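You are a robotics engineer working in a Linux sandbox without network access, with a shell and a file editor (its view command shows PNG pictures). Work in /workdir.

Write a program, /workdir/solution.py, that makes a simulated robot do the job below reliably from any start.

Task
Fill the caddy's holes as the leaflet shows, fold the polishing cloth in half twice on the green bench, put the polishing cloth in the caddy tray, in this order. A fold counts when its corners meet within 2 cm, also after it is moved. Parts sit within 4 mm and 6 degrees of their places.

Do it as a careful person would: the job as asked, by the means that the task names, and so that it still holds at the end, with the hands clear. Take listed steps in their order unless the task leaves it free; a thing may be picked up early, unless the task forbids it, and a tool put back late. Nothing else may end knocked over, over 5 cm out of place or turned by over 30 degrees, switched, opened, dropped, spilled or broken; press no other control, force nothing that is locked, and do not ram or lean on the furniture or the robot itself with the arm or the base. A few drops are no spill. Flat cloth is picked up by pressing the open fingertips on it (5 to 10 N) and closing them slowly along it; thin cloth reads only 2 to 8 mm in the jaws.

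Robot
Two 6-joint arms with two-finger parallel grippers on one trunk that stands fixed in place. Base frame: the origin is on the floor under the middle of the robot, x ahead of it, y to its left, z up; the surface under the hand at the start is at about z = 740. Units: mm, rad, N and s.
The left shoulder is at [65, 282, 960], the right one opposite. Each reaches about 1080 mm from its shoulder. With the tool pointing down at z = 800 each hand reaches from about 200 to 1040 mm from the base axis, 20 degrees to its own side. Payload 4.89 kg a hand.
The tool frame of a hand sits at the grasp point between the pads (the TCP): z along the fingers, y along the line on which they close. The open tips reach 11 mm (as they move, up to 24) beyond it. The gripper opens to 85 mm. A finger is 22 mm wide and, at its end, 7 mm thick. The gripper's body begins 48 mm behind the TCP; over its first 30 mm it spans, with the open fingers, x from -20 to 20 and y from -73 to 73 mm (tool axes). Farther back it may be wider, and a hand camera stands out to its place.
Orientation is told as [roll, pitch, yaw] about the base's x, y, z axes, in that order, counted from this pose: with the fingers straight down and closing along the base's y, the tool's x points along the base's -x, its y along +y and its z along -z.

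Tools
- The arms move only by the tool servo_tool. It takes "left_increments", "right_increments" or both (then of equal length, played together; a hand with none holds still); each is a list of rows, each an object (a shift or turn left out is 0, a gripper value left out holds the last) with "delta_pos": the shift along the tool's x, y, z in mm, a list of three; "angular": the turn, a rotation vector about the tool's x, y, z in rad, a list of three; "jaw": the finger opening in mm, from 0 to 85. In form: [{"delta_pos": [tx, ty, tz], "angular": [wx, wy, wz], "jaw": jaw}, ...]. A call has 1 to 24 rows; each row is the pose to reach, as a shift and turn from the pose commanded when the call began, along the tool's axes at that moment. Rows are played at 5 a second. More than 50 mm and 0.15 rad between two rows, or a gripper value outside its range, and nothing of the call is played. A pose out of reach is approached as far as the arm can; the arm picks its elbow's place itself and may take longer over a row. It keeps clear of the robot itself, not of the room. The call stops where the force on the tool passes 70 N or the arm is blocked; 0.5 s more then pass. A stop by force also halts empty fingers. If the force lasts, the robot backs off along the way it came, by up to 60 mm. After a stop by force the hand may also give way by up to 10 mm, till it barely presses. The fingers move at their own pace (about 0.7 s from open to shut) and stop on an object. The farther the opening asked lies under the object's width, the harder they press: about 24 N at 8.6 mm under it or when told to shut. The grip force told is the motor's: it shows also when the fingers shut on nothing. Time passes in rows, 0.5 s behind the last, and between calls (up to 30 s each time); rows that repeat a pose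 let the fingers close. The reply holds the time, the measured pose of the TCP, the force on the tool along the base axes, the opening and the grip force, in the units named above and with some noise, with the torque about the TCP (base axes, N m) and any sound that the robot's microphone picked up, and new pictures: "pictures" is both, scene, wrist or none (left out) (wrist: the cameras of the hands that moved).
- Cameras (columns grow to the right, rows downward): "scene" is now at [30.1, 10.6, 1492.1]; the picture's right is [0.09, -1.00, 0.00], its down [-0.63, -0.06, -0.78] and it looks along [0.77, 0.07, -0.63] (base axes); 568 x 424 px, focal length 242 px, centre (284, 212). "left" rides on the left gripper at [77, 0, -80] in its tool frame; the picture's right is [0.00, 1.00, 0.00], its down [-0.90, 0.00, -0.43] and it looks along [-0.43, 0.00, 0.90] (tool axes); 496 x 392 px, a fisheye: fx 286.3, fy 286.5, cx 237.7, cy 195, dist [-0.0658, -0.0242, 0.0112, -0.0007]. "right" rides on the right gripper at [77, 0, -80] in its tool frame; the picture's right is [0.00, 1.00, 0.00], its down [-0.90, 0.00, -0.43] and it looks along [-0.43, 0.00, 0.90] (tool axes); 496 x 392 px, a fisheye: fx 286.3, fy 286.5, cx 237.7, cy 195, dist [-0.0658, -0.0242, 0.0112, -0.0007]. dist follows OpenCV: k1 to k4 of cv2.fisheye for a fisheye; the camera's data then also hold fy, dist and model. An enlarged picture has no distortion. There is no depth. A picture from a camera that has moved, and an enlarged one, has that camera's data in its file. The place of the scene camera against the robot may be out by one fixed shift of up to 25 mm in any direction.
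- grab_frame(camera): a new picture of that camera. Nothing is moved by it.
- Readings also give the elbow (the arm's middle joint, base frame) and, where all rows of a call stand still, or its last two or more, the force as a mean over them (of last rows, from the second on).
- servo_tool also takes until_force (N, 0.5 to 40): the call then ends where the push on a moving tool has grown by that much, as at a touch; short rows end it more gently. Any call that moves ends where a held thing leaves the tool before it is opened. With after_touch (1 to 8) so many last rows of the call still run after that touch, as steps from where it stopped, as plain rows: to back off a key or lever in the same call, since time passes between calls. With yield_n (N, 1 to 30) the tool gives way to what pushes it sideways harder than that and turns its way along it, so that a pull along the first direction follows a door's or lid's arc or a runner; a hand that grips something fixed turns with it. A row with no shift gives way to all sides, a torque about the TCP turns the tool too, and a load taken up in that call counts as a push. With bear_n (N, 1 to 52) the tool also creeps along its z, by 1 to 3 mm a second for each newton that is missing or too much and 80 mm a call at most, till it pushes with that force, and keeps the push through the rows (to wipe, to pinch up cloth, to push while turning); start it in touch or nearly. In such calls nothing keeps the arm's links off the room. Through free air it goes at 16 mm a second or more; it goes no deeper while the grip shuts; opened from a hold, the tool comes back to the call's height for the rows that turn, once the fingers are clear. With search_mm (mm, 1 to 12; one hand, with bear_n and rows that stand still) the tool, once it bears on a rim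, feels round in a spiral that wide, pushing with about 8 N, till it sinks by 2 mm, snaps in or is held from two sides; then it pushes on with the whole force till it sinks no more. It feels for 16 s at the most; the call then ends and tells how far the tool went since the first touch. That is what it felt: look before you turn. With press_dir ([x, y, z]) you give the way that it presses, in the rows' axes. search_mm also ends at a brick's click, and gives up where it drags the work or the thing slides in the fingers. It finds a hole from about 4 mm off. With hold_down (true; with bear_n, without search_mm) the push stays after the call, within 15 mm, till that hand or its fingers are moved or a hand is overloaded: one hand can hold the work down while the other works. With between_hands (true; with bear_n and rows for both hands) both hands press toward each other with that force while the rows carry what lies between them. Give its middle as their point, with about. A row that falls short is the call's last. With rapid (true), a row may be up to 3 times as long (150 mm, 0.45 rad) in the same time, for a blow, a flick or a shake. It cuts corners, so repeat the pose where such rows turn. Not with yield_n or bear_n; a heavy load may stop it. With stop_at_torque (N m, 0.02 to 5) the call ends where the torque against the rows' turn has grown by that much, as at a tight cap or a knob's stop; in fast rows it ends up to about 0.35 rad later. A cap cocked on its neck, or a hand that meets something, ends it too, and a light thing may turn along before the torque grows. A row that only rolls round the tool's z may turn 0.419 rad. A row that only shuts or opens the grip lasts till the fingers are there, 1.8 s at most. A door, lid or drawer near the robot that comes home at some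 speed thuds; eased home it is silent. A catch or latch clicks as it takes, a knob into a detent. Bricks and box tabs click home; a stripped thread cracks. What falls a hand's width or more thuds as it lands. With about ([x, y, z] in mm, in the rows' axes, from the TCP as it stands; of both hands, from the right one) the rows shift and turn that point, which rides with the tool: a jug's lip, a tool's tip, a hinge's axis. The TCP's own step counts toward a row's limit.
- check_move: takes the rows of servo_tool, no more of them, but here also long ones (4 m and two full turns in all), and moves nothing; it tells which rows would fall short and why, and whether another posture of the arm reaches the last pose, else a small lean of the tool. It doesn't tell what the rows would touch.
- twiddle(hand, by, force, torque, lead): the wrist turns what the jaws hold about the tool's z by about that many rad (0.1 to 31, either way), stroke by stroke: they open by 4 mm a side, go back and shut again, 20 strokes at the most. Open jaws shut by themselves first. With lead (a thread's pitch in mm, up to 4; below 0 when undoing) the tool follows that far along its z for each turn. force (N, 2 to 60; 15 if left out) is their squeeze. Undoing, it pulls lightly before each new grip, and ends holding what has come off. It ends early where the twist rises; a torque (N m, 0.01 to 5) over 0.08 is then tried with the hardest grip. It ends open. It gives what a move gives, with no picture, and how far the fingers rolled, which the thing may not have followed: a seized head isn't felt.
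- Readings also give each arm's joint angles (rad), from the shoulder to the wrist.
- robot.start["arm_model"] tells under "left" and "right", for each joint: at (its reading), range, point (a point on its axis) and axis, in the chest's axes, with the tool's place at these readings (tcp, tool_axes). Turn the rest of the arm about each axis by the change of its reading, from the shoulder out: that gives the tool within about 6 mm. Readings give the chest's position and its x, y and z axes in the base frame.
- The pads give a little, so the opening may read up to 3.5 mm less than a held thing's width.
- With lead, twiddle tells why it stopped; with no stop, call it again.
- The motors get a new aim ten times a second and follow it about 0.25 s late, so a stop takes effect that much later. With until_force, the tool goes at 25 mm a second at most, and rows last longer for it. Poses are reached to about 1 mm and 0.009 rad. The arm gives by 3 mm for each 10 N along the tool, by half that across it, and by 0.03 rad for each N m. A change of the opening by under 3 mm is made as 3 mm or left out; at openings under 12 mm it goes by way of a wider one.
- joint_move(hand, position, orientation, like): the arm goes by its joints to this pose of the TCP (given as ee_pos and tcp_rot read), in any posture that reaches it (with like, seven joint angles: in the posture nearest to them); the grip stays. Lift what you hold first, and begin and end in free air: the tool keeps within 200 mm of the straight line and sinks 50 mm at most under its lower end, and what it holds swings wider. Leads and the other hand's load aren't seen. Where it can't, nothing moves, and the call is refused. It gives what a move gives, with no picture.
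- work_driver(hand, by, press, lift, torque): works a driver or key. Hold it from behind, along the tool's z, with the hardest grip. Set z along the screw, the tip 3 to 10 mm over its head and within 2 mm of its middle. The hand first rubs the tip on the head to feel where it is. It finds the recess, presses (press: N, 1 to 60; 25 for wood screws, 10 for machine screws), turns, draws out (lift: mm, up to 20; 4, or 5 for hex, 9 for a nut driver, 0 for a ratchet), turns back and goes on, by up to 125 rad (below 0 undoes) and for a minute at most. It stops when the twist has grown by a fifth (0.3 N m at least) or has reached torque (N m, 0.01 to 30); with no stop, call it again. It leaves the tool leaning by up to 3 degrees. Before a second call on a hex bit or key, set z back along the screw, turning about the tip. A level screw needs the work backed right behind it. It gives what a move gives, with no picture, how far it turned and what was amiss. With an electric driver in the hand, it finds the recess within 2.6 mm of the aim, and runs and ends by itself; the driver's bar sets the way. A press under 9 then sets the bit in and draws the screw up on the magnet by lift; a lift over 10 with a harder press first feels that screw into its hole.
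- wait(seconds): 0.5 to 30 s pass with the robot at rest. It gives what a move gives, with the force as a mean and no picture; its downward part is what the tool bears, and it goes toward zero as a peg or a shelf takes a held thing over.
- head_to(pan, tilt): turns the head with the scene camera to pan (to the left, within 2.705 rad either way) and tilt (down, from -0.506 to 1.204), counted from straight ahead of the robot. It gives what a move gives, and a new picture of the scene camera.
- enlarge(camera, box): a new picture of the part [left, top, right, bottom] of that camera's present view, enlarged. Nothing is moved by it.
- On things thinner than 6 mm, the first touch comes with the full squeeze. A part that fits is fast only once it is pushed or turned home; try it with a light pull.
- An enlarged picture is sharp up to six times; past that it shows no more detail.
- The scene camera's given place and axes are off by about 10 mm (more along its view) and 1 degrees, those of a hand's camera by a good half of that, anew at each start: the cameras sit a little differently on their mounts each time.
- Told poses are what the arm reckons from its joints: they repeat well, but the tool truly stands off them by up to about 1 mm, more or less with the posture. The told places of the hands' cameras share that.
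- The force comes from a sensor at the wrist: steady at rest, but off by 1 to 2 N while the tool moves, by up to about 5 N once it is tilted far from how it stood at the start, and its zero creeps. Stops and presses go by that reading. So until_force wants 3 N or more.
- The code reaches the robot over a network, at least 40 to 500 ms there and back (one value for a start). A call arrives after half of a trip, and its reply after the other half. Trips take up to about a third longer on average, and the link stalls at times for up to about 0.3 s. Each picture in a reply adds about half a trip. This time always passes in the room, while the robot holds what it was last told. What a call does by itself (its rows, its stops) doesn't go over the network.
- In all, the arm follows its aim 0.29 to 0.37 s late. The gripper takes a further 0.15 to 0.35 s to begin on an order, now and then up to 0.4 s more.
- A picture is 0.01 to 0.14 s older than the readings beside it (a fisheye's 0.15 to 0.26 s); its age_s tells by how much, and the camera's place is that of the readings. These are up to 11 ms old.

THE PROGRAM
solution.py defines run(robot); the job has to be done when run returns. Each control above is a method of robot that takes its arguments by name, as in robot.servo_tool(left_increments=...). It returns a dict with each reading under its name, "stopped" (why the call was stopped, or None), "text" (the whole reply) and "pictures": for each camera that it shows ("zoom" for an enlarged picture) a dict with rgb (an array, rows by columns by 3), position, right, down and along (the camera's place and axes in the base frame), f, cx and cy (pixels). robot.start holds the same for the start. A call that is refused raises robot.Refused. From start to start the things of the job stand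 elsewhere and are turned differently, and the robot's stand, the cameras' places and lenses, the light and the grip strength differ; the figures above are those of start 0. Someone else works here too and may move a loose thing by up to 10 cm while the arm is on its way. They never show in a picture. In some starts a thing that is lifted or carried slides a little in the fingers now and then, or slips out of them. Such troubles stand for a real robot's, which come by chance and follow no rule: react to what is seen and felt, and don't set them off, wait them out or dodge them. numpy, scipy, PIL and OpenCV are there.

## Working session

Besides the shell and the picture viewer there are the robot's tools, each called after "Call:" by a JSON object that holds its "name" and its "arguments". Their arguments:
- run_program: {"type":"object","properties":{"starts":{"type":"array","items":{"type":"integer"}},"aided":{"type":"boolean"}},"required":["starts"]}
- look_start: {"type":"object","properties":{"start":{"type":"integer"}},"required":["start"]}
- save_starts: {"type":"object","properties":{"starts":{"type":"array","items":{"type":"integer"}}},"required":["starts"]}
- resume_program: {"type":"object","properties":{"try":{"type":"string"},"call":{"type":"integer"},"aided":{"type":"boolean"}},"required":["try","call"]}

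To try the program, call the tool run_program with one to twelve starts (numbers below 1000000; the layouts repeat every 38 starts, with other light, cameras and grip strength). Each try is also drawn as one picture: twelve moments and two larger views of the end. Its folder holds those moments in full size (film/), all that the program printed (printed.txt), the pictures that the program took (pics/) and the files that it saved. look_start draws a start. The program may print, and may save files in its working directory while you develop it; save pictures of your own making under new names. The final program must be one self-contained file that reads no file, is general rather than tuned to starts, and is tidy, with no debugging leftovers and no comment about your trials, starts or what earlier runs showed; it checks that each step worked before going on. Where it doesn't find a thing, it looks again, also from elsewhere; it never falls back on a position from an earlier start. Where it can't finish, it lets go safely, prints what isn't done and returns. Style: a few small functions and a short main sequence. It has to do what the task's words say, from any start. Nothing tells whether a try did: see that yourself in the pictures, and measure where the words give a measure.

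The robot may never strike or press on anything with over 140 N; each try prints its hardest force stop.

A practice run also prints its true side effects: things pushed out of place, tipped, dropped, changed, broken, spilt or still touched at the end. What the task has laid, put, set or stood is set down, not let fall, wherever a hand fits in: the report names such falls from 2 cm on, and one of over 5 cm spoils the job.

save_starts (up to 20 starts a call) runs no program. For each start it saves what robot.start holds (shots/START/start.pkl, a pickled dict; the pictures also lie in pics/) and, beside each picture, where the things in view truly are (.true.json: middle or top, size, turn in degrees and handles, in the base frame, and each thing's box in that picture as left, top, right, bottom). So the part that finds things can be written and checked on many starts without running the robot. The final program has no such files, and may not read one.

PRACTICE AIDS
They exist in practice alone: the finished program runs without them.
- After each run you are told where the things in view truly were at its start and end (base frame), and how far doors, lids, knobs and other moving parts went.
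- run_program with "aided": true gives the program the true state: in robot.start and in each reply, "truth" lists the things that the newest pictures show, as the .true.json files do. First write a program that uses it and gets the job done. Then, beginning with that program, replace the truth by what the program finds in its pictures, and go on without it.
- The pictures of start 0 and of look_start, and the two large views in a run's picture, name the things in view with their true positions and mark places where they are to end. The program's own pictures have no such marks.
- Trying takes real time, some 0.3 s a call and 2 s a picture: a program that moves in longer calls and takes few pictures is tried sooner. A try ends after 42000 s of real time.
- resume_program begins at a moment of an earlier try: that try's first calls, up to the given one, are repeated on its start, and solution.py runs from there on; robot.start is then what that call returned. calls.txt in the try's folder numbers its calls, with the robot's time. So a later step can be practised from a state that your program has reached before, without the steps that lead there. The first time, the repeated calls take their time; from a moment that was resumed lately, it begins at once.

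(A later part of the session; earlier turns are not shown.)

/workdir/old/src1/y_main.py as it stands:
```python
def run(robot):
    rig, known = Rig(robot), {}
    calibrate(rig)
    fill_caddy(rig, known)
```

View /workdir/view/a.png

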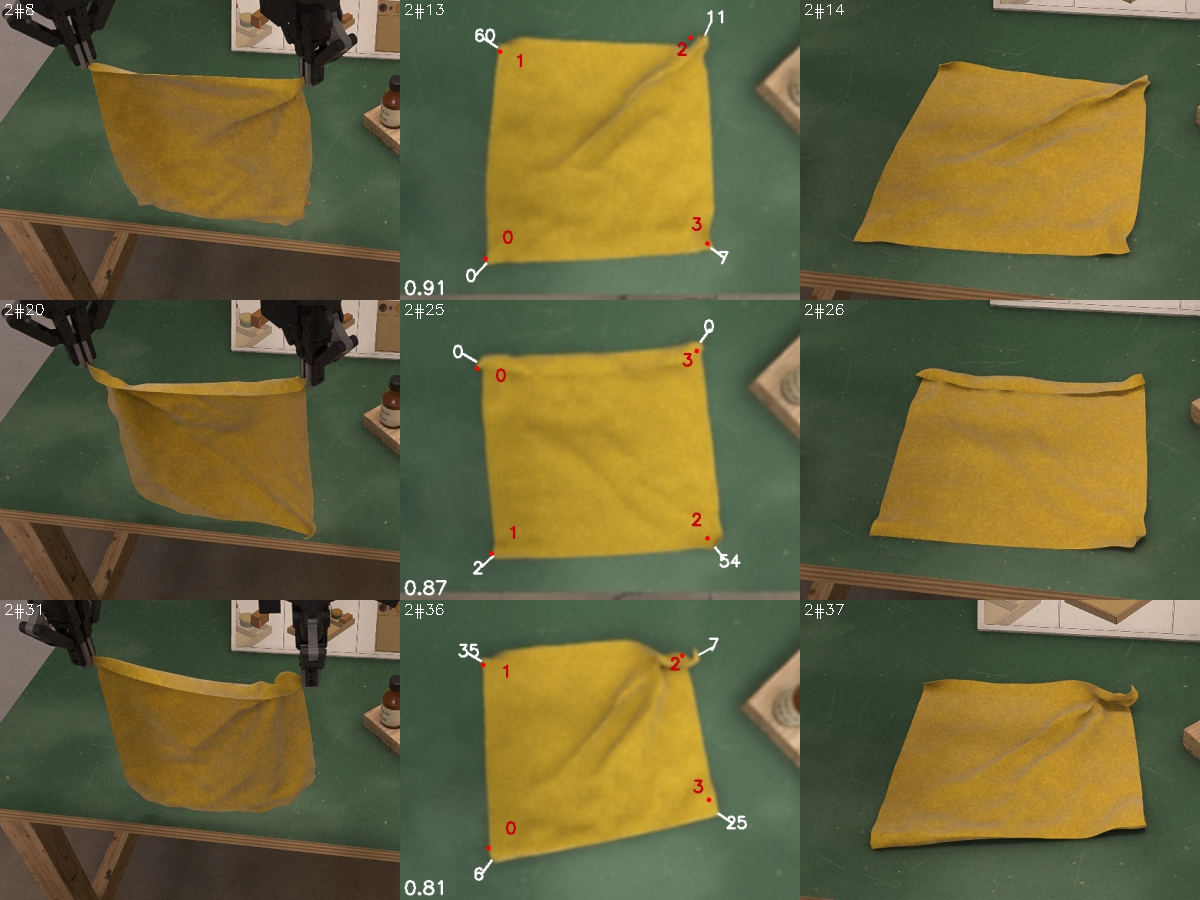

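```bash
cd /workdir && cat build.sh && wc -l src/*.py && cat src/a_head.py src/c_view.py src/e_rig.py
```

```text
#!/bin/bash
# build.sh main.py -> development build
cd /workdir; cat src/a_head.py src/b_models.py src/c_view.py src/e_rig.py src/d_calib.py src/f_parts.py "$@" src/z_dev.py > solution.py; python3 -m py_compile solution.py; date
   62 src/a_head.py
   55 src/b_models.py
  128 src/c_view.py
   66 src/d_calib.py
   20 src/e1.py
   22 src/e2.py
  147 src/e_rig.py
   70 src/exp_base.py
  301 src/f_parts.py
  245 src/g_cloth.py
   11 src/x1.py
   36 src/x_base.py
    6 src/y_main.py
   64 src/z_dev.py
 1233 total
"""Packs the polishing kit: four parts go into the caddy's holes, then the cloth is spread,
folded twice and laid in the tray. Lengths are in mm, angles in rad, in the base frame."""
import itertools
from collections import namedtuple

import cv2
import numpy as np
from scipy.ndimage import gaussian_filter1d
from scipy.optimize import least_squares
from scipy.spatial.transform import Rotation

BENCH = 740.0
HANDS = ("left", "right")
SIDE = {"left": 1, "right": -1}
UP = np.array([0.0, 0.0, 1.0])
norm = np.linalg.norm


class Trouble(Exception):
    """A step did not work."""


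# ---------------------------------------------------------------- geometry

class Pose(namedtuple("Pose", "p R")):
    """A position and a rotation matrix."""

    def at(self, points):
        return np.asarray(points, float) @ self.R.T + self.p

    def local(self, points):
        return (points - self.p) @ self.R

    def shifted(self, by):
        return Pose(self.p + by, self.R)


def turn(angle, axis=UP):
    return Rotation.from_rotvec(angle * np.asarray(axis, float)).as_matrix()


def xyz(point, z=0.0):
    return np.array([point[0], point[1], z], float)


def unit(v):
    return v / (norm(v, axis=-1, keepdims=True) + 1e-9)


def heading(v):
    return np.arctan2(v[1], v[0])


def wrap(angle):
    return (angle + np.pi) % (2 * np.pi) - np.pi


def tool(point, yaw=0.0, pitch=0.0):
    """A hand's pose. With no yaw and pitch the fingers point down and close along y."""
    return Pose(np.array(point, float), turn(yaw) @ turn(np.pi + pitch, (0, 1, 0)))


# ---------------------------------------------------------------- pictures

class View:
    """A picture and its camera, whose pose is corrected by a shift and a turn of its mount."""

    def __init__(self, picture, mount=np.zeros(6)):
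        self.picture, self.rgb = picture, picture["rgb"]
        told = np.array([picture["right"], picture["down"], picture["along"]])
        self.eye = picture["position"] + mount[:3] @ told
        self.axes = turn(1.0, mount[3:]) @ told

    def pixels(self, points):
        x, y, z = np.moveaxis((points - self.eye) @ self.axes.T, -1, 0)
        lens = self.picture
        if lens.get("model") == "fisheye":
            r = np.hypot(x, y) + 1e-9
            angle = np.arctan2(r, z)
            scale = angle * np.polyval([*lens["dist"][::-1], 1], angle ** 2) / r
        else:
            scale = 1 / np.maximum(z, 1.0)
        return np.stack([lens["cx"] + lens["f"] * x * scale,
                         lens["cy"] + lens.get("fy", lens["f"]) * y * scale], -1)

    def plan(self, centre, cells, cell, image=None):
        """The picture cast onto the level plane around centre; rows run along x, columns along y."""
        image = self.rgb if image is None else image
        coarser = cell * self.picture["f"] / norm(centre - self.eye)
        if coarser > 1.3:
            image = cv2.GaussianBlur(image, None, 0.4 * coarser)
        x, y = np.mgrid[-cells:cells + 1, -cells:cells + 1] * cell
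        where = self.pixels(centre + np.dstack([x, y, 0 * x])).astype(np.float32)
        return cv2.remap(image, where, None, cv2.INTER_LINEAR)

    def cast(self, points, z):
        """Where the lines of sight through the points meet the level z."""
        rays = points - self.eye
        return self.eye + rays * (z - self.eye[2]) / np.minimum(rays[..., 2:], -1.0)


def draw(view, shape, pose, centre, cell, ground):
    """What View.plan would show around centre if the shape stood at this pose."""
    pieces = [(view.cast(pose.at(points), centre[2]) - centre, colour) for points, colour in shape]
    if (view.eye - centre) @ pose.R[:, 2] < 0:
        pieces.reverse()
    cells = int(max(np.abs(points).max() for points, _ in pieces) / cell) + 6
    size = 2 * cells + 1
    image = np.full((3 * size, 3 * size, 3), ground, np.uint8)
    for points, colour in pieces:
        corners = np.round(((points[:, 1::-1] / cell + cells) * 3 + 1) * 16).astype(np.int32)
        cv2.fillConvexPoly(image, cv2.convexHull(corners), colour, shift=4)
    return cv2.resize(image, (size, size), interpolation=cv2.INTER_AREA)


def edges(image):
    """Colour gradients, about 1 long at any clear edge whatever the light."""
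    level = cv2.GaussianBlur(np.log(image.astype(np.float32) + 15), None, 1.0)
    level -= 0.6 * level.mean(2, keepdims=True)
    slopes = [cv2.Sobel(level, -1, i, 1 - i, scale=0.125) for i in (0, 1)]
    size = np.sqrt((slopes[0] ** 2 + slopes[1] ** 2).sum(2, keepdims=True) + 0.04 ** 2)
    return [slope / size for slope in slopes]


def summit(before, best, after):
    """The offset of a parabola's top from the middle one of three values."""
    return np.clip(0.5 * (after - before) / max(2 * best - before - after, 1e-6), -1, 1)


def match(view, shape, pose, reach, cell, ground=GREEN):
    """Slides the shape by up to reach to where its edges fit best: (fit from 0 to 1, pose)."""
    centre = pose.at(np.mean([points.mean(0) for points, _ in shape], 0) * UP)
    model = edges(draw(view, shape, pose, centre, cell, ground))
    steps = int(reach / cell) + 1
    seen = edges(view.plan(centre, len(model[0]) // 2 + steps, cell))
    shown = view.plan(centre, len(model[0]) // 2, cell, np.ones(view.rgb.shape[:2], np.float32))
    weight = np.square(model).sum((0, 3))
    fit = sum(cv2.matchTemplate(a, b, cv2.TM_CCORR) for a, b in zip(seen, model))
    fit /= max((weight * shown).sum(), 0.6 * weight.sum())
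    i, j = np.add(np.unravel_index(fit[1:-1, 1:-1].argmax(), (2 * steps - 1,) * 2), 1)
    best = np.array([i + summit(*fit[i - 1:i + 2, j]), j + summit(*fit[i, j - 1:j + 2])])
    return float(fit[i, j]), pose.shifted(xyz((best - steps) * cell))


def best_fit(fits):
    return max(fits, key=lambda fit: fit[0])


def spun(pose, angle, axis=UP, pivot=(0, 0, 0)):
    """The pose turned about one of its own points."""
    R = turn(angle, axis) @ pose.R
    return Pose(pose.at(pivot) - R @ pivot, R)


def upright(pose):
    return pose.R[2, 2] > 0.9


def refine(view, thing, pose, cells, ground=GREEN):
    """Fits place and turn on ever finer grids: (fit, pose)."""
    points = np.vstack([points for points, _ in thing.shape])
    middle = (0, 0, points[:, 2].max() / 2)
    for cell in cells:
        if thing.period or not upright(pose):
            step = 1.5 * cell / norm(points - middle, axis=1).max()
            fits = [match(view, thing.shape, spun(pose, k * step, UP, middle), 4 * cell, cell, ground)
                    for k in range(-2, 3)]
            k = 1 + int(np.argmax([fit for fit, _ in fits[1:-1]]))
            rest = summit(*[fit for fit, _ in fits[k - 1:k + 2]])
            pose = spun(fits[k][1], rest * step, UP, middle)
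        fit, pose = match(view, thing.shape, pose, 4 * cell, cell, ground)
    return fit, pose


def search(view, thing, centre, reach, stances=(Pose(np.zeros(3), np.eye(3)),)):
    """The best fit of a thing that rests on the bench within reach of centre: (fit, pose)."""
    cell, tile, step = (7, 300, 6) if thing is CADDY else (3, 130, 15)
    count = round(reach / tile)
    fits = []
    for i, j in itertools.product(range(-count, count + 1), repeat=2):
        spot = xyz(centre, BENCH) + (i * tile, j * tile, 0)
        for stance in stances:
            period = thing.period if upright(stance) else thing.period or 2 * np.pi
            for yaw in np.arange(0, period + 1e-6, np.radians(step)):
                pose = Pose(spot + turn(yaw) @ stance.p, turn(yaw) @ stance.R)
                fits.append(match(view, thing.shape, pose, tile / 2 + cell, cell))
    fits.sort(key=lambda fit: -fit[0])
    return best_fit(refine(view, thing, pose, (cell, cell / 2)) for _, pose in fits[:6])


# ---------------------------------------------------------------- the arms

def arm_plane(hand, pose):
    """The heading of the plane in which the arm lies, how far the arm is stretched (at most 817)
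    and the way from the wrist to the joint before it."""
    wrist = pose.at((0, 0, -242)) - (60, 420 * SIDE[hand], 960)
    azimuth = heading(wrist) + SIDE[hand] * np.arcsin(134 / max(norm(wrist[:2]), 134))
    lateral = turn(azimuth)[:, 1]
    link = -100 * unit(np.cross(pose.R[:, 2], lateral))
    return azimuth, norm(wrist + link + 134 * SIDE[hand] * lateral), link


def angles(hand, pose):
    """Roll, pitch and yaw of a hand; the yaw is the one that the wrist gets to without winding up."""
    roll, pitch, yaw = Rotation.from_matrix(pose.R @ tool(UP).R.T).as_euler("xyz")
    azimuth = arm_plane(hand, pose)[0]
    return np.array([roll, pitch, azimuth + wrap(yaw - azimuth)])


def twist(hand, pose):
    """How far the wrist is turned from its middle."""
    return abs(wrap(heading(-pose.R[:, 0]) - arm_plane(hand, pose)[0]))


def reaches(hand, pose):
    return arm_plane(hand, pose)[1] < 803 and twist(hand, pose) < 2.7


def leaned(hand, pose):
    """The pose, leant about the fingertips as little as the arm's reach requires."""
    axis = turn(arm_plane(hand, pose)[0])[:, 1]
    for lean in np.arange(0, 0.9, 0.03):
        leant = spun(pose, -lean, axis, (0, 0, tips(0))).shifted(11 * np.sin(lean) * UP)
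        if reaches(hand, leant):
            break
    return leant


def tips(jaw):
    """How far the fingertips reach beyond the TCP."""
    return 24 - 13 * (jaw / 85) ** 3


def body(hand, pose, jaw):
    """A hand with its camera and wrist, taken as a few balls: (centres, radii)."""
    end = tips(jaw)
    balls = np.array([(0, 0, -242, 56), (0, 0, -242, 54), (0, 0, -170, 45), (0, 0, -115, 42), (0, 0, -72, 24),
                      (86, 0, -98, 34)]
                     + [(x, side * y, z, r) for side in (-1, 1) for x, y, z, r in (
                         (-6, jaw / 2 + 4, end - 5, 5), (6, jaw / 2 + 4, end - 5, 5),
                         (0, jaw / 2 + 9, end - 25, 12), (0, jaw / 2 + 16, end - 50, 18), (0, 48, -66, 22))])
    centres = pose.at(balls[:, :3])
    centres[0] += arm_plane(hand, pose)[2]
    return centres, balls[:, 3]


def clearance(hand, pose, jaw, points):
    """The least gap between a hand and the points."""
    centres, radii = body(hand, pose, jaw)
    return (norm(centres[:, None] - points, axis=2).min(1) - radii).min()


def apart(poses, jaw):
    """The least gap between the two hands."""
    (a, radii), (b, _) = (body(hand, poses[hand], jaw) for hand in HANDS)
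    return (norm(a[:, None] - b, axis=2) - radii - radii[:, None]).min()


class Rig:
    """The robot, with its latest readings."""

    def __init__(self, robot):
        self.robot, self.now = robot, dict(robot.start)
        self.mounts = {hand: np.zeros(6) for hand in HANDS}

    def call(self, control, **arguments):
        try:
            reply = getattr(self.robot, control)(**arguments)
        except self.robot.Refused as refusal:
            raise Trouble(f"the robot refused: {refusal}") from refusal
        self.now.update(reply)
        return reply

    def pose(self, hand):
        R = Rotation.from_euler("xyz", self.now[hand + "_tcp_rot"]).as_matrix()
        return Pose(np.array(self.now[hand + "_ee_pos"], float), R @ tool(UP).R)

    def width(self, hand):
        return self.now[hand + "_grip_width"]

    def rows(self, rows, **options):
        return self.call("servo_tool", **{hand + "_increments": rows[hand] for hand in rows}, **options)

    def jaws(self, hands, openings, **options):
        self.rows({hand: [{"jaw": float(w)} for w in openings] for hand in hands}, **options)

    def move(self, routes, step=45, jaw=None, **options):
        """Takes the hands in step through their lists of poses. Tells whether a touch ended the move."""
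        bases = {hand: self.pose(hand) for hand in routes}
        stops = np.array([[np.r_[pose.p, angles(hand, pose)] for pose in [bases[hand], *route]]
                          for hand, route in routes.items()]).swapaxes(0, 1)
        path = []
        for a, b in zip(stops, stops[1:]):
            count = max(norm((b - a)[:, :3], axis=1).max() / step, np.abs(b - a)[:, 3:].sum(1).max() / 0.14)
            path += list(np.linspace(a, b, int(count) + 2)[1:])
        for first in range(0, len(path), 24):
            rows = {}
            for k, (hand, base) in enumerate(bases.items()):
                poses = [Pose(q[k, :3], Rotation.from_euler("xyz", q[k, 3:]).as_matrix() @ tool(UP).R)
                         for q in path[first:first + 24]]
                rows[hand] = [{"delta_pos": base.local(pose.p).tolist(),
                               "angular": Rotation.from_matrix(base.R.T @ pose.R).as_rotvec().tolist(),
                               **({} if jaw is None else {"jaw": float(jaw)})} for pose in poses]
                bases[hand] = poses[-1]
            stopped = self.rows(rows, **options)["stopped"]
            if stopped and "until_force" in options:
                return True
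            if stopped:
                raise Trouble(stopped)
        return False

    def rise(self, hands, by, step=30):
        self.move({hand: [self.pose(hand).shifted(by * UP)] for hand in hands}, step)

    def views(self, hands):
        """Pictures from these hands' cameras, taken once they are at rest."""
        pictures = self.rows({hand: [{}] for hand in hands}, pictures="wrist")["pictures"]
        return [View(pictures[hand], self.mounts[hand]) for hand in hands]

    def view(self, hand):
        return self.views([hand])[0]


def parked(hand):
    return tool((540, 520 * SIDE[hand], 1120))


def approach(rig, poses, jaw=85):
    """Brings open hands down to these poses from above; a hand that has none gets out of the way."""
    routes = {hand: [parked(hand)] * 2 for hand in HANDS}
    for hand, pose in poses.items():
        here = rig.pose(hand).p
        above = pose.shifted(0.25 * (here - pose.p))
        routes[hand] = [Pose(xyz(above.p, max(above.p[2], BENCH + 190)), pose.R), pose]
    rig.move(routes, jaw=jaw)
```

```bash
cd /workdir && cat src/g_cloth.py src/y_main.py src/z_dev.py
```

```text
# ---------------------------------------------------------------- seeing the cloth

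CLOTH = 297.0  # its side
OPENING = 64.0  # of the jaws before a pinch

Corner = namedtuple("Corner", "p inward angle doubt arc")  # arc: its place along the outline
Sheet = namedtuple("Sheet", "outline corners cover")  # cover: the share of the whole cloth's area
Site = namedtuple("Site", "front left right points")  # the free part of the bench, and the caddy


def find_site(scene):
    """The bench's front edge and left end, and how near to the caddy a hand may work."""
    _, labels, stats, _ = cv2.connectedComponentsWithStats(tidy(scene.bare | scene.cloth, 7))
    top = labels == 1 + stats[1:, cv2.CC_STAT_AREA].argmax()
    front = np.median([MAP_POINTS[column.argmax(), 0, 0] for column in top.T if column.sum() > 60])
    left = np.median([MAP_POINTS[0, row, 1].max() for row in top if row.sum() > 100])
    points = obstacles(scene._replace(cloth=0 * scene.cloth))
    right = (points[:, 1] + np.where(points[:, 2] > BENCH + 70, 100, 50)).max()
    return Site(front, left, max(right, -90), points)


def corners_of(outline):
    """The pointed places of an outline. The less one is like a flat corner of the cloth, the more doubt."""
    def angle(span):
        a, b = (np.roll(outline, k, 0) - outline for k in (span, -span))
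        return np.degrees(np.arctan2(np.cross(b, a)[:, 2], (a * b).sum(1))) % 360

    near, middle, far = angle(12), angle(25), angle(45)
    corners = []
    for i in np.argsort(near + middle):
        if middle[i] < 125 and all(norm(outline[i] - other.p) > 25 for other in corners):
            a, b = (unit(outline[(i + k * 32) % len(outline)] - outline[(i + k * 5) % len(outline)]) for k in (-1, 1))
            doubt = (max(near[i] - 104, 0) + max(middle[i] - 98, 0) + 0.5 * max(far[i] - 96, 0)
                     + 0.3 * max(85 - middle[i], 0))
            inward = unit(outline[i - 25] + outline[(i + 25) % len(outline)] - 2 * outline[i] + 10 * (a + b))
            corners.append(Corner(outline[i] - 2 * inward, inward, middle[i], doubt, i))
    return sorted(corners, key=lambda corner: corner.arc)


def sheet_in(views, centre):
    """The cloth as these pictures show it, or None."""
    cells = 420
    bare, yellow = np.any([colours(view.plan(centre, cells, 1.0)) for view in views], 0)
    contours = cv2.findContours(tidy(yellow & ~bare, 3), cv2.RETR_EXTERNAL, cv2.CHAIN_APPROX_NONE)[0]
    contour = max(contours, key=cv2.contourArea, default=None)
    if contour is None or cv2.contourArea(contour) < 4000:
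        return None
    points = gaussian_filter1d(contour[:, 0, ::-1] - float(cells), 1.5, axis=0, mode="wrap")
    arc = np.r_[0, np.cumsum(norm(np.diff(points, axis=0), axis=1))]
    outline = centre + np.stack([np.interp(np.arange(arc[-1]), arc, c) for c in (*points.T, 0 * arc)], 1)
    return Sheet(outline, corners_of(outline), cv2.contourArea(contour) / CLOTH ** 2)


def see_cloth(rig, site):
    """Looks at the cloth from above with both hands."""
    for dx, dy, z in ((150, 140, 1130), (100, 300, 1200), (200, 0, 1200)):
        centre = np.array([site.front + dx, site.right + dy, BENCH + 2])
        spots = {"left": centre[1] + 90, "right": min(centre[1] - 190, 0)}
        rig.move({hand: [leaned(hand, tool((centre[0], y, z), 0, 0.1))] for hand, y in spots.items()}, jaw=85)
        if sheet := sheet_in(rig.views(HANDS), centre):
            SHEET(rig, sheet)
            return sheet
    raise Trouble("the cloth is not to be seen")


def is_flat(sheet):
    corners = np.array([corner.p for corner in sheet.corners if corner.doubt < 15])
    if len(corners) != 4 or sheet.cover < 0.92:
        return False
    return np.abs(norm(corners - np.roll(corners, 1, 0), axis=1) - CLOTH).max() < 16


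# ---------------------------------------------------------------- handling the cloth

def fingertips(point, yaw, pitch=0.0, jaw=0.0):
    """The hand's pose with the lowest edge of its fingertips at the point's height."""
    pose = tool(point, yaw, pitch)
    return pose.shifted(-tips(jaw) * pose.R[:, 2] + 11 * abs(np.sin(pitch)) * UP)


def pinches(hand, corner, site):
    """The poses in which a hand can pinch up a corner, closing across it."""
    inset = np.clip(19 / np.tan(np.radians(corner.angle) / 2), 18, 28)
    for back in (0, np.pi):
        pose = fingertips(xyz(corner.p + inset * corner.inward, BENCH + 3), heading(corner.inward) + back, 0, OPENING)
        fingers = pose.at([(0, side * (OPENING / 2 + 4), 0) for side in (-1, 1)])
        if (reaches(hand, pose) and fingers[:, 0].min() > site.front - 2
                and clearance(hand, pose, OPENING, site.points) > 4):
            yield pose


def pinch(rig, poses, opening=OPENING):
    """Presses the open fingertips down and closes them slowly along the bench."""
    rig.move({hand: [pose] for hand, pose in poses.items()}, 15, jaw=opening)
    for _ in range(5):
        closing = [{"jaw": float(w)} for w in np.arange(max(map(rig.width, poses)) - 5, 3, -5)] + [{"jaw": 0}] * 2
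        if not rig.rows({hand: [{}] * 4 + closing for hand in poses}, bear_n=7)["stopped"]:
            break
    if min(map(rig.width, poses)) < 0.4:
        raise Trouble("the fingers have missed the cloth")


def release(rig, hands):
    rig.jaws(hands, [15, 30, 50])
    rig.move({hand: [leaned(hand, rig.pose(hand).shifted(130 * UP))] for hand in hands}, 30)


def abreast(centre, angle, span, yaws):
    """Both hands' poses, with the fingertips span apart on a line square to the heading angle."""
    across = turn(angle)[:, 1] * span / 2
    return {hand: leaned(hand, fingertips(centre + side * across, angle + yaw))
            for (hand, side), yaw in zip(SIDE.items(), yaws)}


def together(stops):
    return {hand: [stop[hand] for stop in stops] for hand in stops[0]}


def hoist_route(poses, centre, angle, span, yaws):
    """The way from two pinches up to a place abreast, on which the hands keep their distance."""
    left, right = (poses[hand].at((0, 0, tips(0))) for hand in HANDS)
    line = wrap(heading(left - right) - np.pi / 2)
    start = np.r_[(left + right) / 2 + 90 * UP, line, norm(left - right), [angles(h, poses[h])[2] - line for h in HANDS]]
    return [abreast(q[:3], q[3], q[4], q[5:]) for q in np.linspace(start, np.r_[centre, angle, span, yaws], 5)]


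def tauten(rig):
    """Draws the hands apart till the cloth between them is barely taut. Gives the gain in span."""
    start = {hand: rig.pose(hand) for hand in HANDS}
    across = unit(start["left"].p - start["right"].p)

    def span():
        return (rig.pose("left").p - rig.pose("right").p) @ across

    def spread(to, repeat, **options):
        rig.move({hand: [start[hand].shifted(side * (to - first) / 2 * across)] * repeat
                  for hand, side in SIDE.items()}, **options)
        return (np.array(rig.now["right_wrist_force"]) - rig.now["left_wrist_force"]) @ across / 2

    first = span()
    slack = spread(first, 2)
    for least, most in ((240, 290), (340, 340)):
        if span() < least - 10:
            spread(least, 1, step=4, until_force=3)
        while (pull := spread(span() + 5, 4) - slack) < 0.5 and span() < most:
            LOG('pull',span(),pull)
        LOG('pull',span(),pull)
        if pull >= 0.5:
            spread(span() - 2 - min(2 * pull, 12), 1)
            break
    return span() - first


# ---------------------------------------------------------------- spreading the cloth

Hold = namedtuple("Hold", "cost poses yaws span")


def holds(sheet, site, spent):
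    """The ways to take two corners; the cheapest is likeliest to be the two ends of one edge."""
    for a, b in itertools.permutations(sheet.corners, 2):
        chord, arc = norm(a.p - b.p), abs(a.arc - b.arc)
        straight = chord / min(arc, len(sheet.outline) - arc)
        cost = (a.doubt + b.doubt + (45 if chord > CLOTH + 18 else 100 * min(1 - straight, 0.25))
                + 0.1 * max(CLOTH - 15 - chord, 0)
                + sum(15 for corner in (a, b) for place in spent if norm((corner.p - place)[:2]) < 50))
        if chord < 130 or a.p[1] - b.p[1] < -0.2 * chord:
            continue
        for pair in itertools.product(pinches("left", a, site), pinches("right", b, site)):
            poses = dict(zip(HANDS, pair))
            backward = np.array([pose.R[:, 0] @ corner.inward > 0 for pose, corner in zip(pair, (a, b))])
            yaws = np.where(backward, 1, -1) * np.radians([45, -45])
            span = norm(pair[0].p - pair[1].p)
            route = hoist_route(poses, (site.front + 20, site.right + 140, BENCH + CLOTH), 0, span, yaws)
            if apart(poses, OPENING) > 8 and min(apart(stop, 0) for stop in route) > 8:
                yield Hold(cost + 2 * backward.sum() + sum(map(twist, HANDS, pair)), poses, yaws, span)


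def hang(rig, hold, centre, angle):
    """Hangs the cloth from two corners over centre. Gives the hands' span."""
    approach(rig, {hand: pose.shifted(60 * UP) for hand, pose in hold.poses.items()}, OPENING)
    pinch(rig, hold.poses)
    span = hold.span - (12 if hold.span > 200 else 0)
    rig.move(together(hoist_route(hold.poses, centre, angle, span, hold.yaws)), 35)
    span += tauten(rig)
    ZOOM(rig, centre - 150 * UP, 190)
    return span


def lay_by_two(rig, site, hold):
    """Hangs the cloth from two corners and lays it out, drawing it away from the front edge."""
    foot = np.array([site.front + 20, site.right + 150, BENCH])
    span = hang(rig, hold, foot + (CLOTH + 25) * UP, 0)
    foot[1] = site.right + max(span / 2, 135)
    length = CLOTH if span < 320 else CLOTH / np.sqrt(2)
    way = ((0, length + 25), (10, length - 10), (45, length - 30), (length, 30), (length + 25, 8))
    rig.move(together([abreast(foot + (x, 0, z), 0, span, hold.yaws) for x, z in way]), 30)


def lay_by_one(rig, site, sheet, spent):
    """Hangs the cloth from one corner and trails it along the bench, which brings other corners out."""
    options = [(corner.doubt + twist(hand, pose) + 10 * (hand == "right")
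                + sum(25 for place in spent if norm((corner.p - place)[:2]) < 50), hand, pose)
               for corner in sheet.corners for hand in HANDS for pose in pinches(hand, corner, site)]
    if not options:
        raise Trouble("no corner of the cloth can be reached")
    _, hand, pose = min(options, key=lambda option: option[0])
    approach(rig, {hand: pose.shifted(60 * UP)}, OPENING)
    pinch(rig, {hand: pose})
    middle = np.array([site.front + 120, min(site.right + 215, site.left - 260), BENCH])
    yaw = -SIDE[hand] * np.pi / 2
    way = [pose.shifted(120 * UP)] + [fingertips(middle + (0, SIDE[hand] * y, z), yaw)
                                       for y, z in ((-210, 425), (-170, 380), (170, 40), (205, 8))]
    rig.move({hand: [leaned(hand, stop) for stop in way]}, 35)


def set_down(rig):
    """Lowers the hands that hold cloth to the bench, and lets go."""
    holding = [hand for hand in HANDS if 0.4 < rig.width(hand) < 14 and rig.pose(hand).p[2] > BENCH + 50]
    if holding:
        rig.move({hand: [Pose(xyz(rig.pose(hand).p, BENCH + 50), rig.pose(hand).R)] for hand in holding}, 30)
    release(rig, [hand for hand in HANDS if rig.width(hand) < 80])


def spread(rig, site):
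    """Lays the cloth out again and again, each time by its best corners, till it lies open and flat."""
    spent = []
    for _ in range(7):
        sheet = see_cloth(rig, site)
        if is_flat(sheet):
            return sheet
        hold = min(holds(sheet, site, spent), key=lambda hold: hold.cost, default=None)
        LOG('HOLD',hold and (round(hold.cost),[p.p for p in hold.poses.values()],hold.yaws,round(hold.span)))
        try:
            if hold and hold.cost < 110:
                lay_by_two(rig, site, hold)
            else:
                lay_by_one(rig, site, sheet, spent)
        except Trouble as trouble:
            print(f"Trying again: {trouble}")
        spent = [rig.pose(hand).p for hand in HANDS]
        set_down(rig)
    raise Trouble("the cloth does not come to lie flat")


def run(robot):
    rig, known = Rig(robot), {}
    calibrate(rig)
    site = find_site(fill_caddy(rig, known))
    LOG('SITE',*site[:3]);_pickle.dump(tuple(site),open('site.pkl','wb'))
    spread(rig, site)
import time as _time, pickle as _pickle, builtins as _b, traceback as _tb
np.set_printoptions(precision=1,suppress=True,linewidth=200)
_log=open('log.txt','w')
def LOG(*a):
    _b.print(*[round(float(x),2) if isinstance(x,(float,np.floating)) else x for x in a],file=_log,flush=True)
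def print(*a):
    LOG('PRINT',*a)
TRUTH={}
class _Spy:
    def __init__(s,robot):
        s._r=robot;s.start=robot.start;s.Refused=robot.Refused;s.n=0;s.t0=_time.time();s.last={}
        s.see(robot.start)
    def see(s,r):
        for t in r.get('truth') or []:
            TRUTH[t['name']]=t
            if 'centre' not in t: continue
            if 'own_corners' in t:
                d=(np.array(t['own_corners']).astype(int).tolist(),t['lies_open'],t['top_z'])
            else: d=(t['centre'],t.get('yaw'),t.get('tilt'))
            if s.last.get(t['name'])!=d: LOG('      TRUE',t['name'],*d)
            s.last[t['name']]=d
    def __getattr__(s,name):
        def f(**k):
            try: r=getattr(s._r,name)(**k)
            except s.Refused as e:
                LOG('REFUSED',name,e);raise
            s.n+=1
            hs=[h for h in HANDS if h+'_increments' in k]
            o={a:b for a,b in k.items() if 'increments' not in a and a!='press_dir'}
            extra=[l for l in r['text'].split('\n') if not l.startswith(('left_','right_','chest','head','time_s','left joints','right joints','truth')) and 'has an f' not in l]
            LOG(f"  #{s.n} {name[:5]} t={r.get('time_s')}/{_time.time()-s.t0:.0f}",*[f"{h[0].upper()}{len(k[h+'_increments'])} {r[h+'_ee_pos']} {np.degrees(r[h+'_tcp_rot']).round().astype(int)} F{r[h+'_wrist_force']} w{r[h+'_grip_width']} g{r[h+'_gripper_force']:.0f}".replace(', ',' ') for h in hs],o or '',*[e.replace('the force on the tool changed by as much as was asked','touch').replace("; the commanded pose now lies on the row's line, as far along as the tool got",'')[:230] for e in extra])
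            s.see(r)
            return r
        return f
_run=run
def run(robot):
    spy=_Spy(robot)
    try: _run(spy)
    except Exception: LOG('CRASH',_tb.format_exc());_b.print('CRASH',_tb.format_exc()[-300:])
    _b.print('real',round(_time.time()-spy.t0))
_fit_mounts=fit_mounts
def fit_mounts(shots):
    r=_fit_mounts(shots);LOG('mounts',r);_pickle.dump(r[0],open('mounts.pkl','wb'));return r
_SC={}
def ZOOM(rig,P,half=250):
    if 'c' not in _SC: _SC['c']=View(rig.call('grab_frame',camera='scene')['pictures']['scene'])
    c=_SC['c'];P=np.array(P,float);u,v=c.pixels(P);r=half*c.picture['f']/((P-c.eye)@c.axes[2])
    im=rig.call('enlarge',camera='scene',box=[int(max(0,u-r*1.33)),int(max(0,v-r)),int(min(568,u+r*1.33)),int(min(424,v+r))])['pictures']['zoom']['rgb']
    cv2.imwrite(f'my_{rig.robot.n:04d}z.jpg',im[...,::-1])
_sheet_in=sheet_in
def sheet_in(views,centre,*a):
    _SC['v']=views,centre;return _sheet_in(views,centre,*a)
def SHEET(rig,sheet):
    views,centre=_SC['v'];c=xyz((sheet.outline.min(0)+sheet.outline.max(0))/2,centre[2]);N=260
    im=views[0].plan(c,N,1.0)[::-1,::-1,::-1].copy()
    px=lambda p:(int(N-(p[1]-c[1])),int(N-(p[0]-c[0])))
    for k in sheet.corners:
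        cv2.line(im,px(k.p),px(k.p-20*k.inward),(255,255,255),2);cv2.putText(im,f'{k.doubt:.0f}',px(k.p-24*k.inward+(-6,10,0)),0,0.7,(255,255,255),2)
    t=TRUTH.get('polishing cloth')
    if t:
        for i,p in enumerate(t['own_corners']): cv2.circle(im,px(p),3,(0,0,255),-1);cv2.putText(im,str(i),px(np.array(p)+0.15*(c-p)),0,0.7,(0,0,200),2)
    cv2.putText(im,f'{sheet.cover:.2f}',(5,N*2-72),0,0.8,(255,255,255),2)
    cv2.imwrite(f'my_{rig.robot.n:04d}s.jpg',im[65:-65])
    LOG('SHEET',sheet.cover,*[f'({k.p[0]:.0f},{k.p[1]:.0f}) a{k.angle:.0f} d{k.doubt:.0f}' for k in sheet.corners])
```

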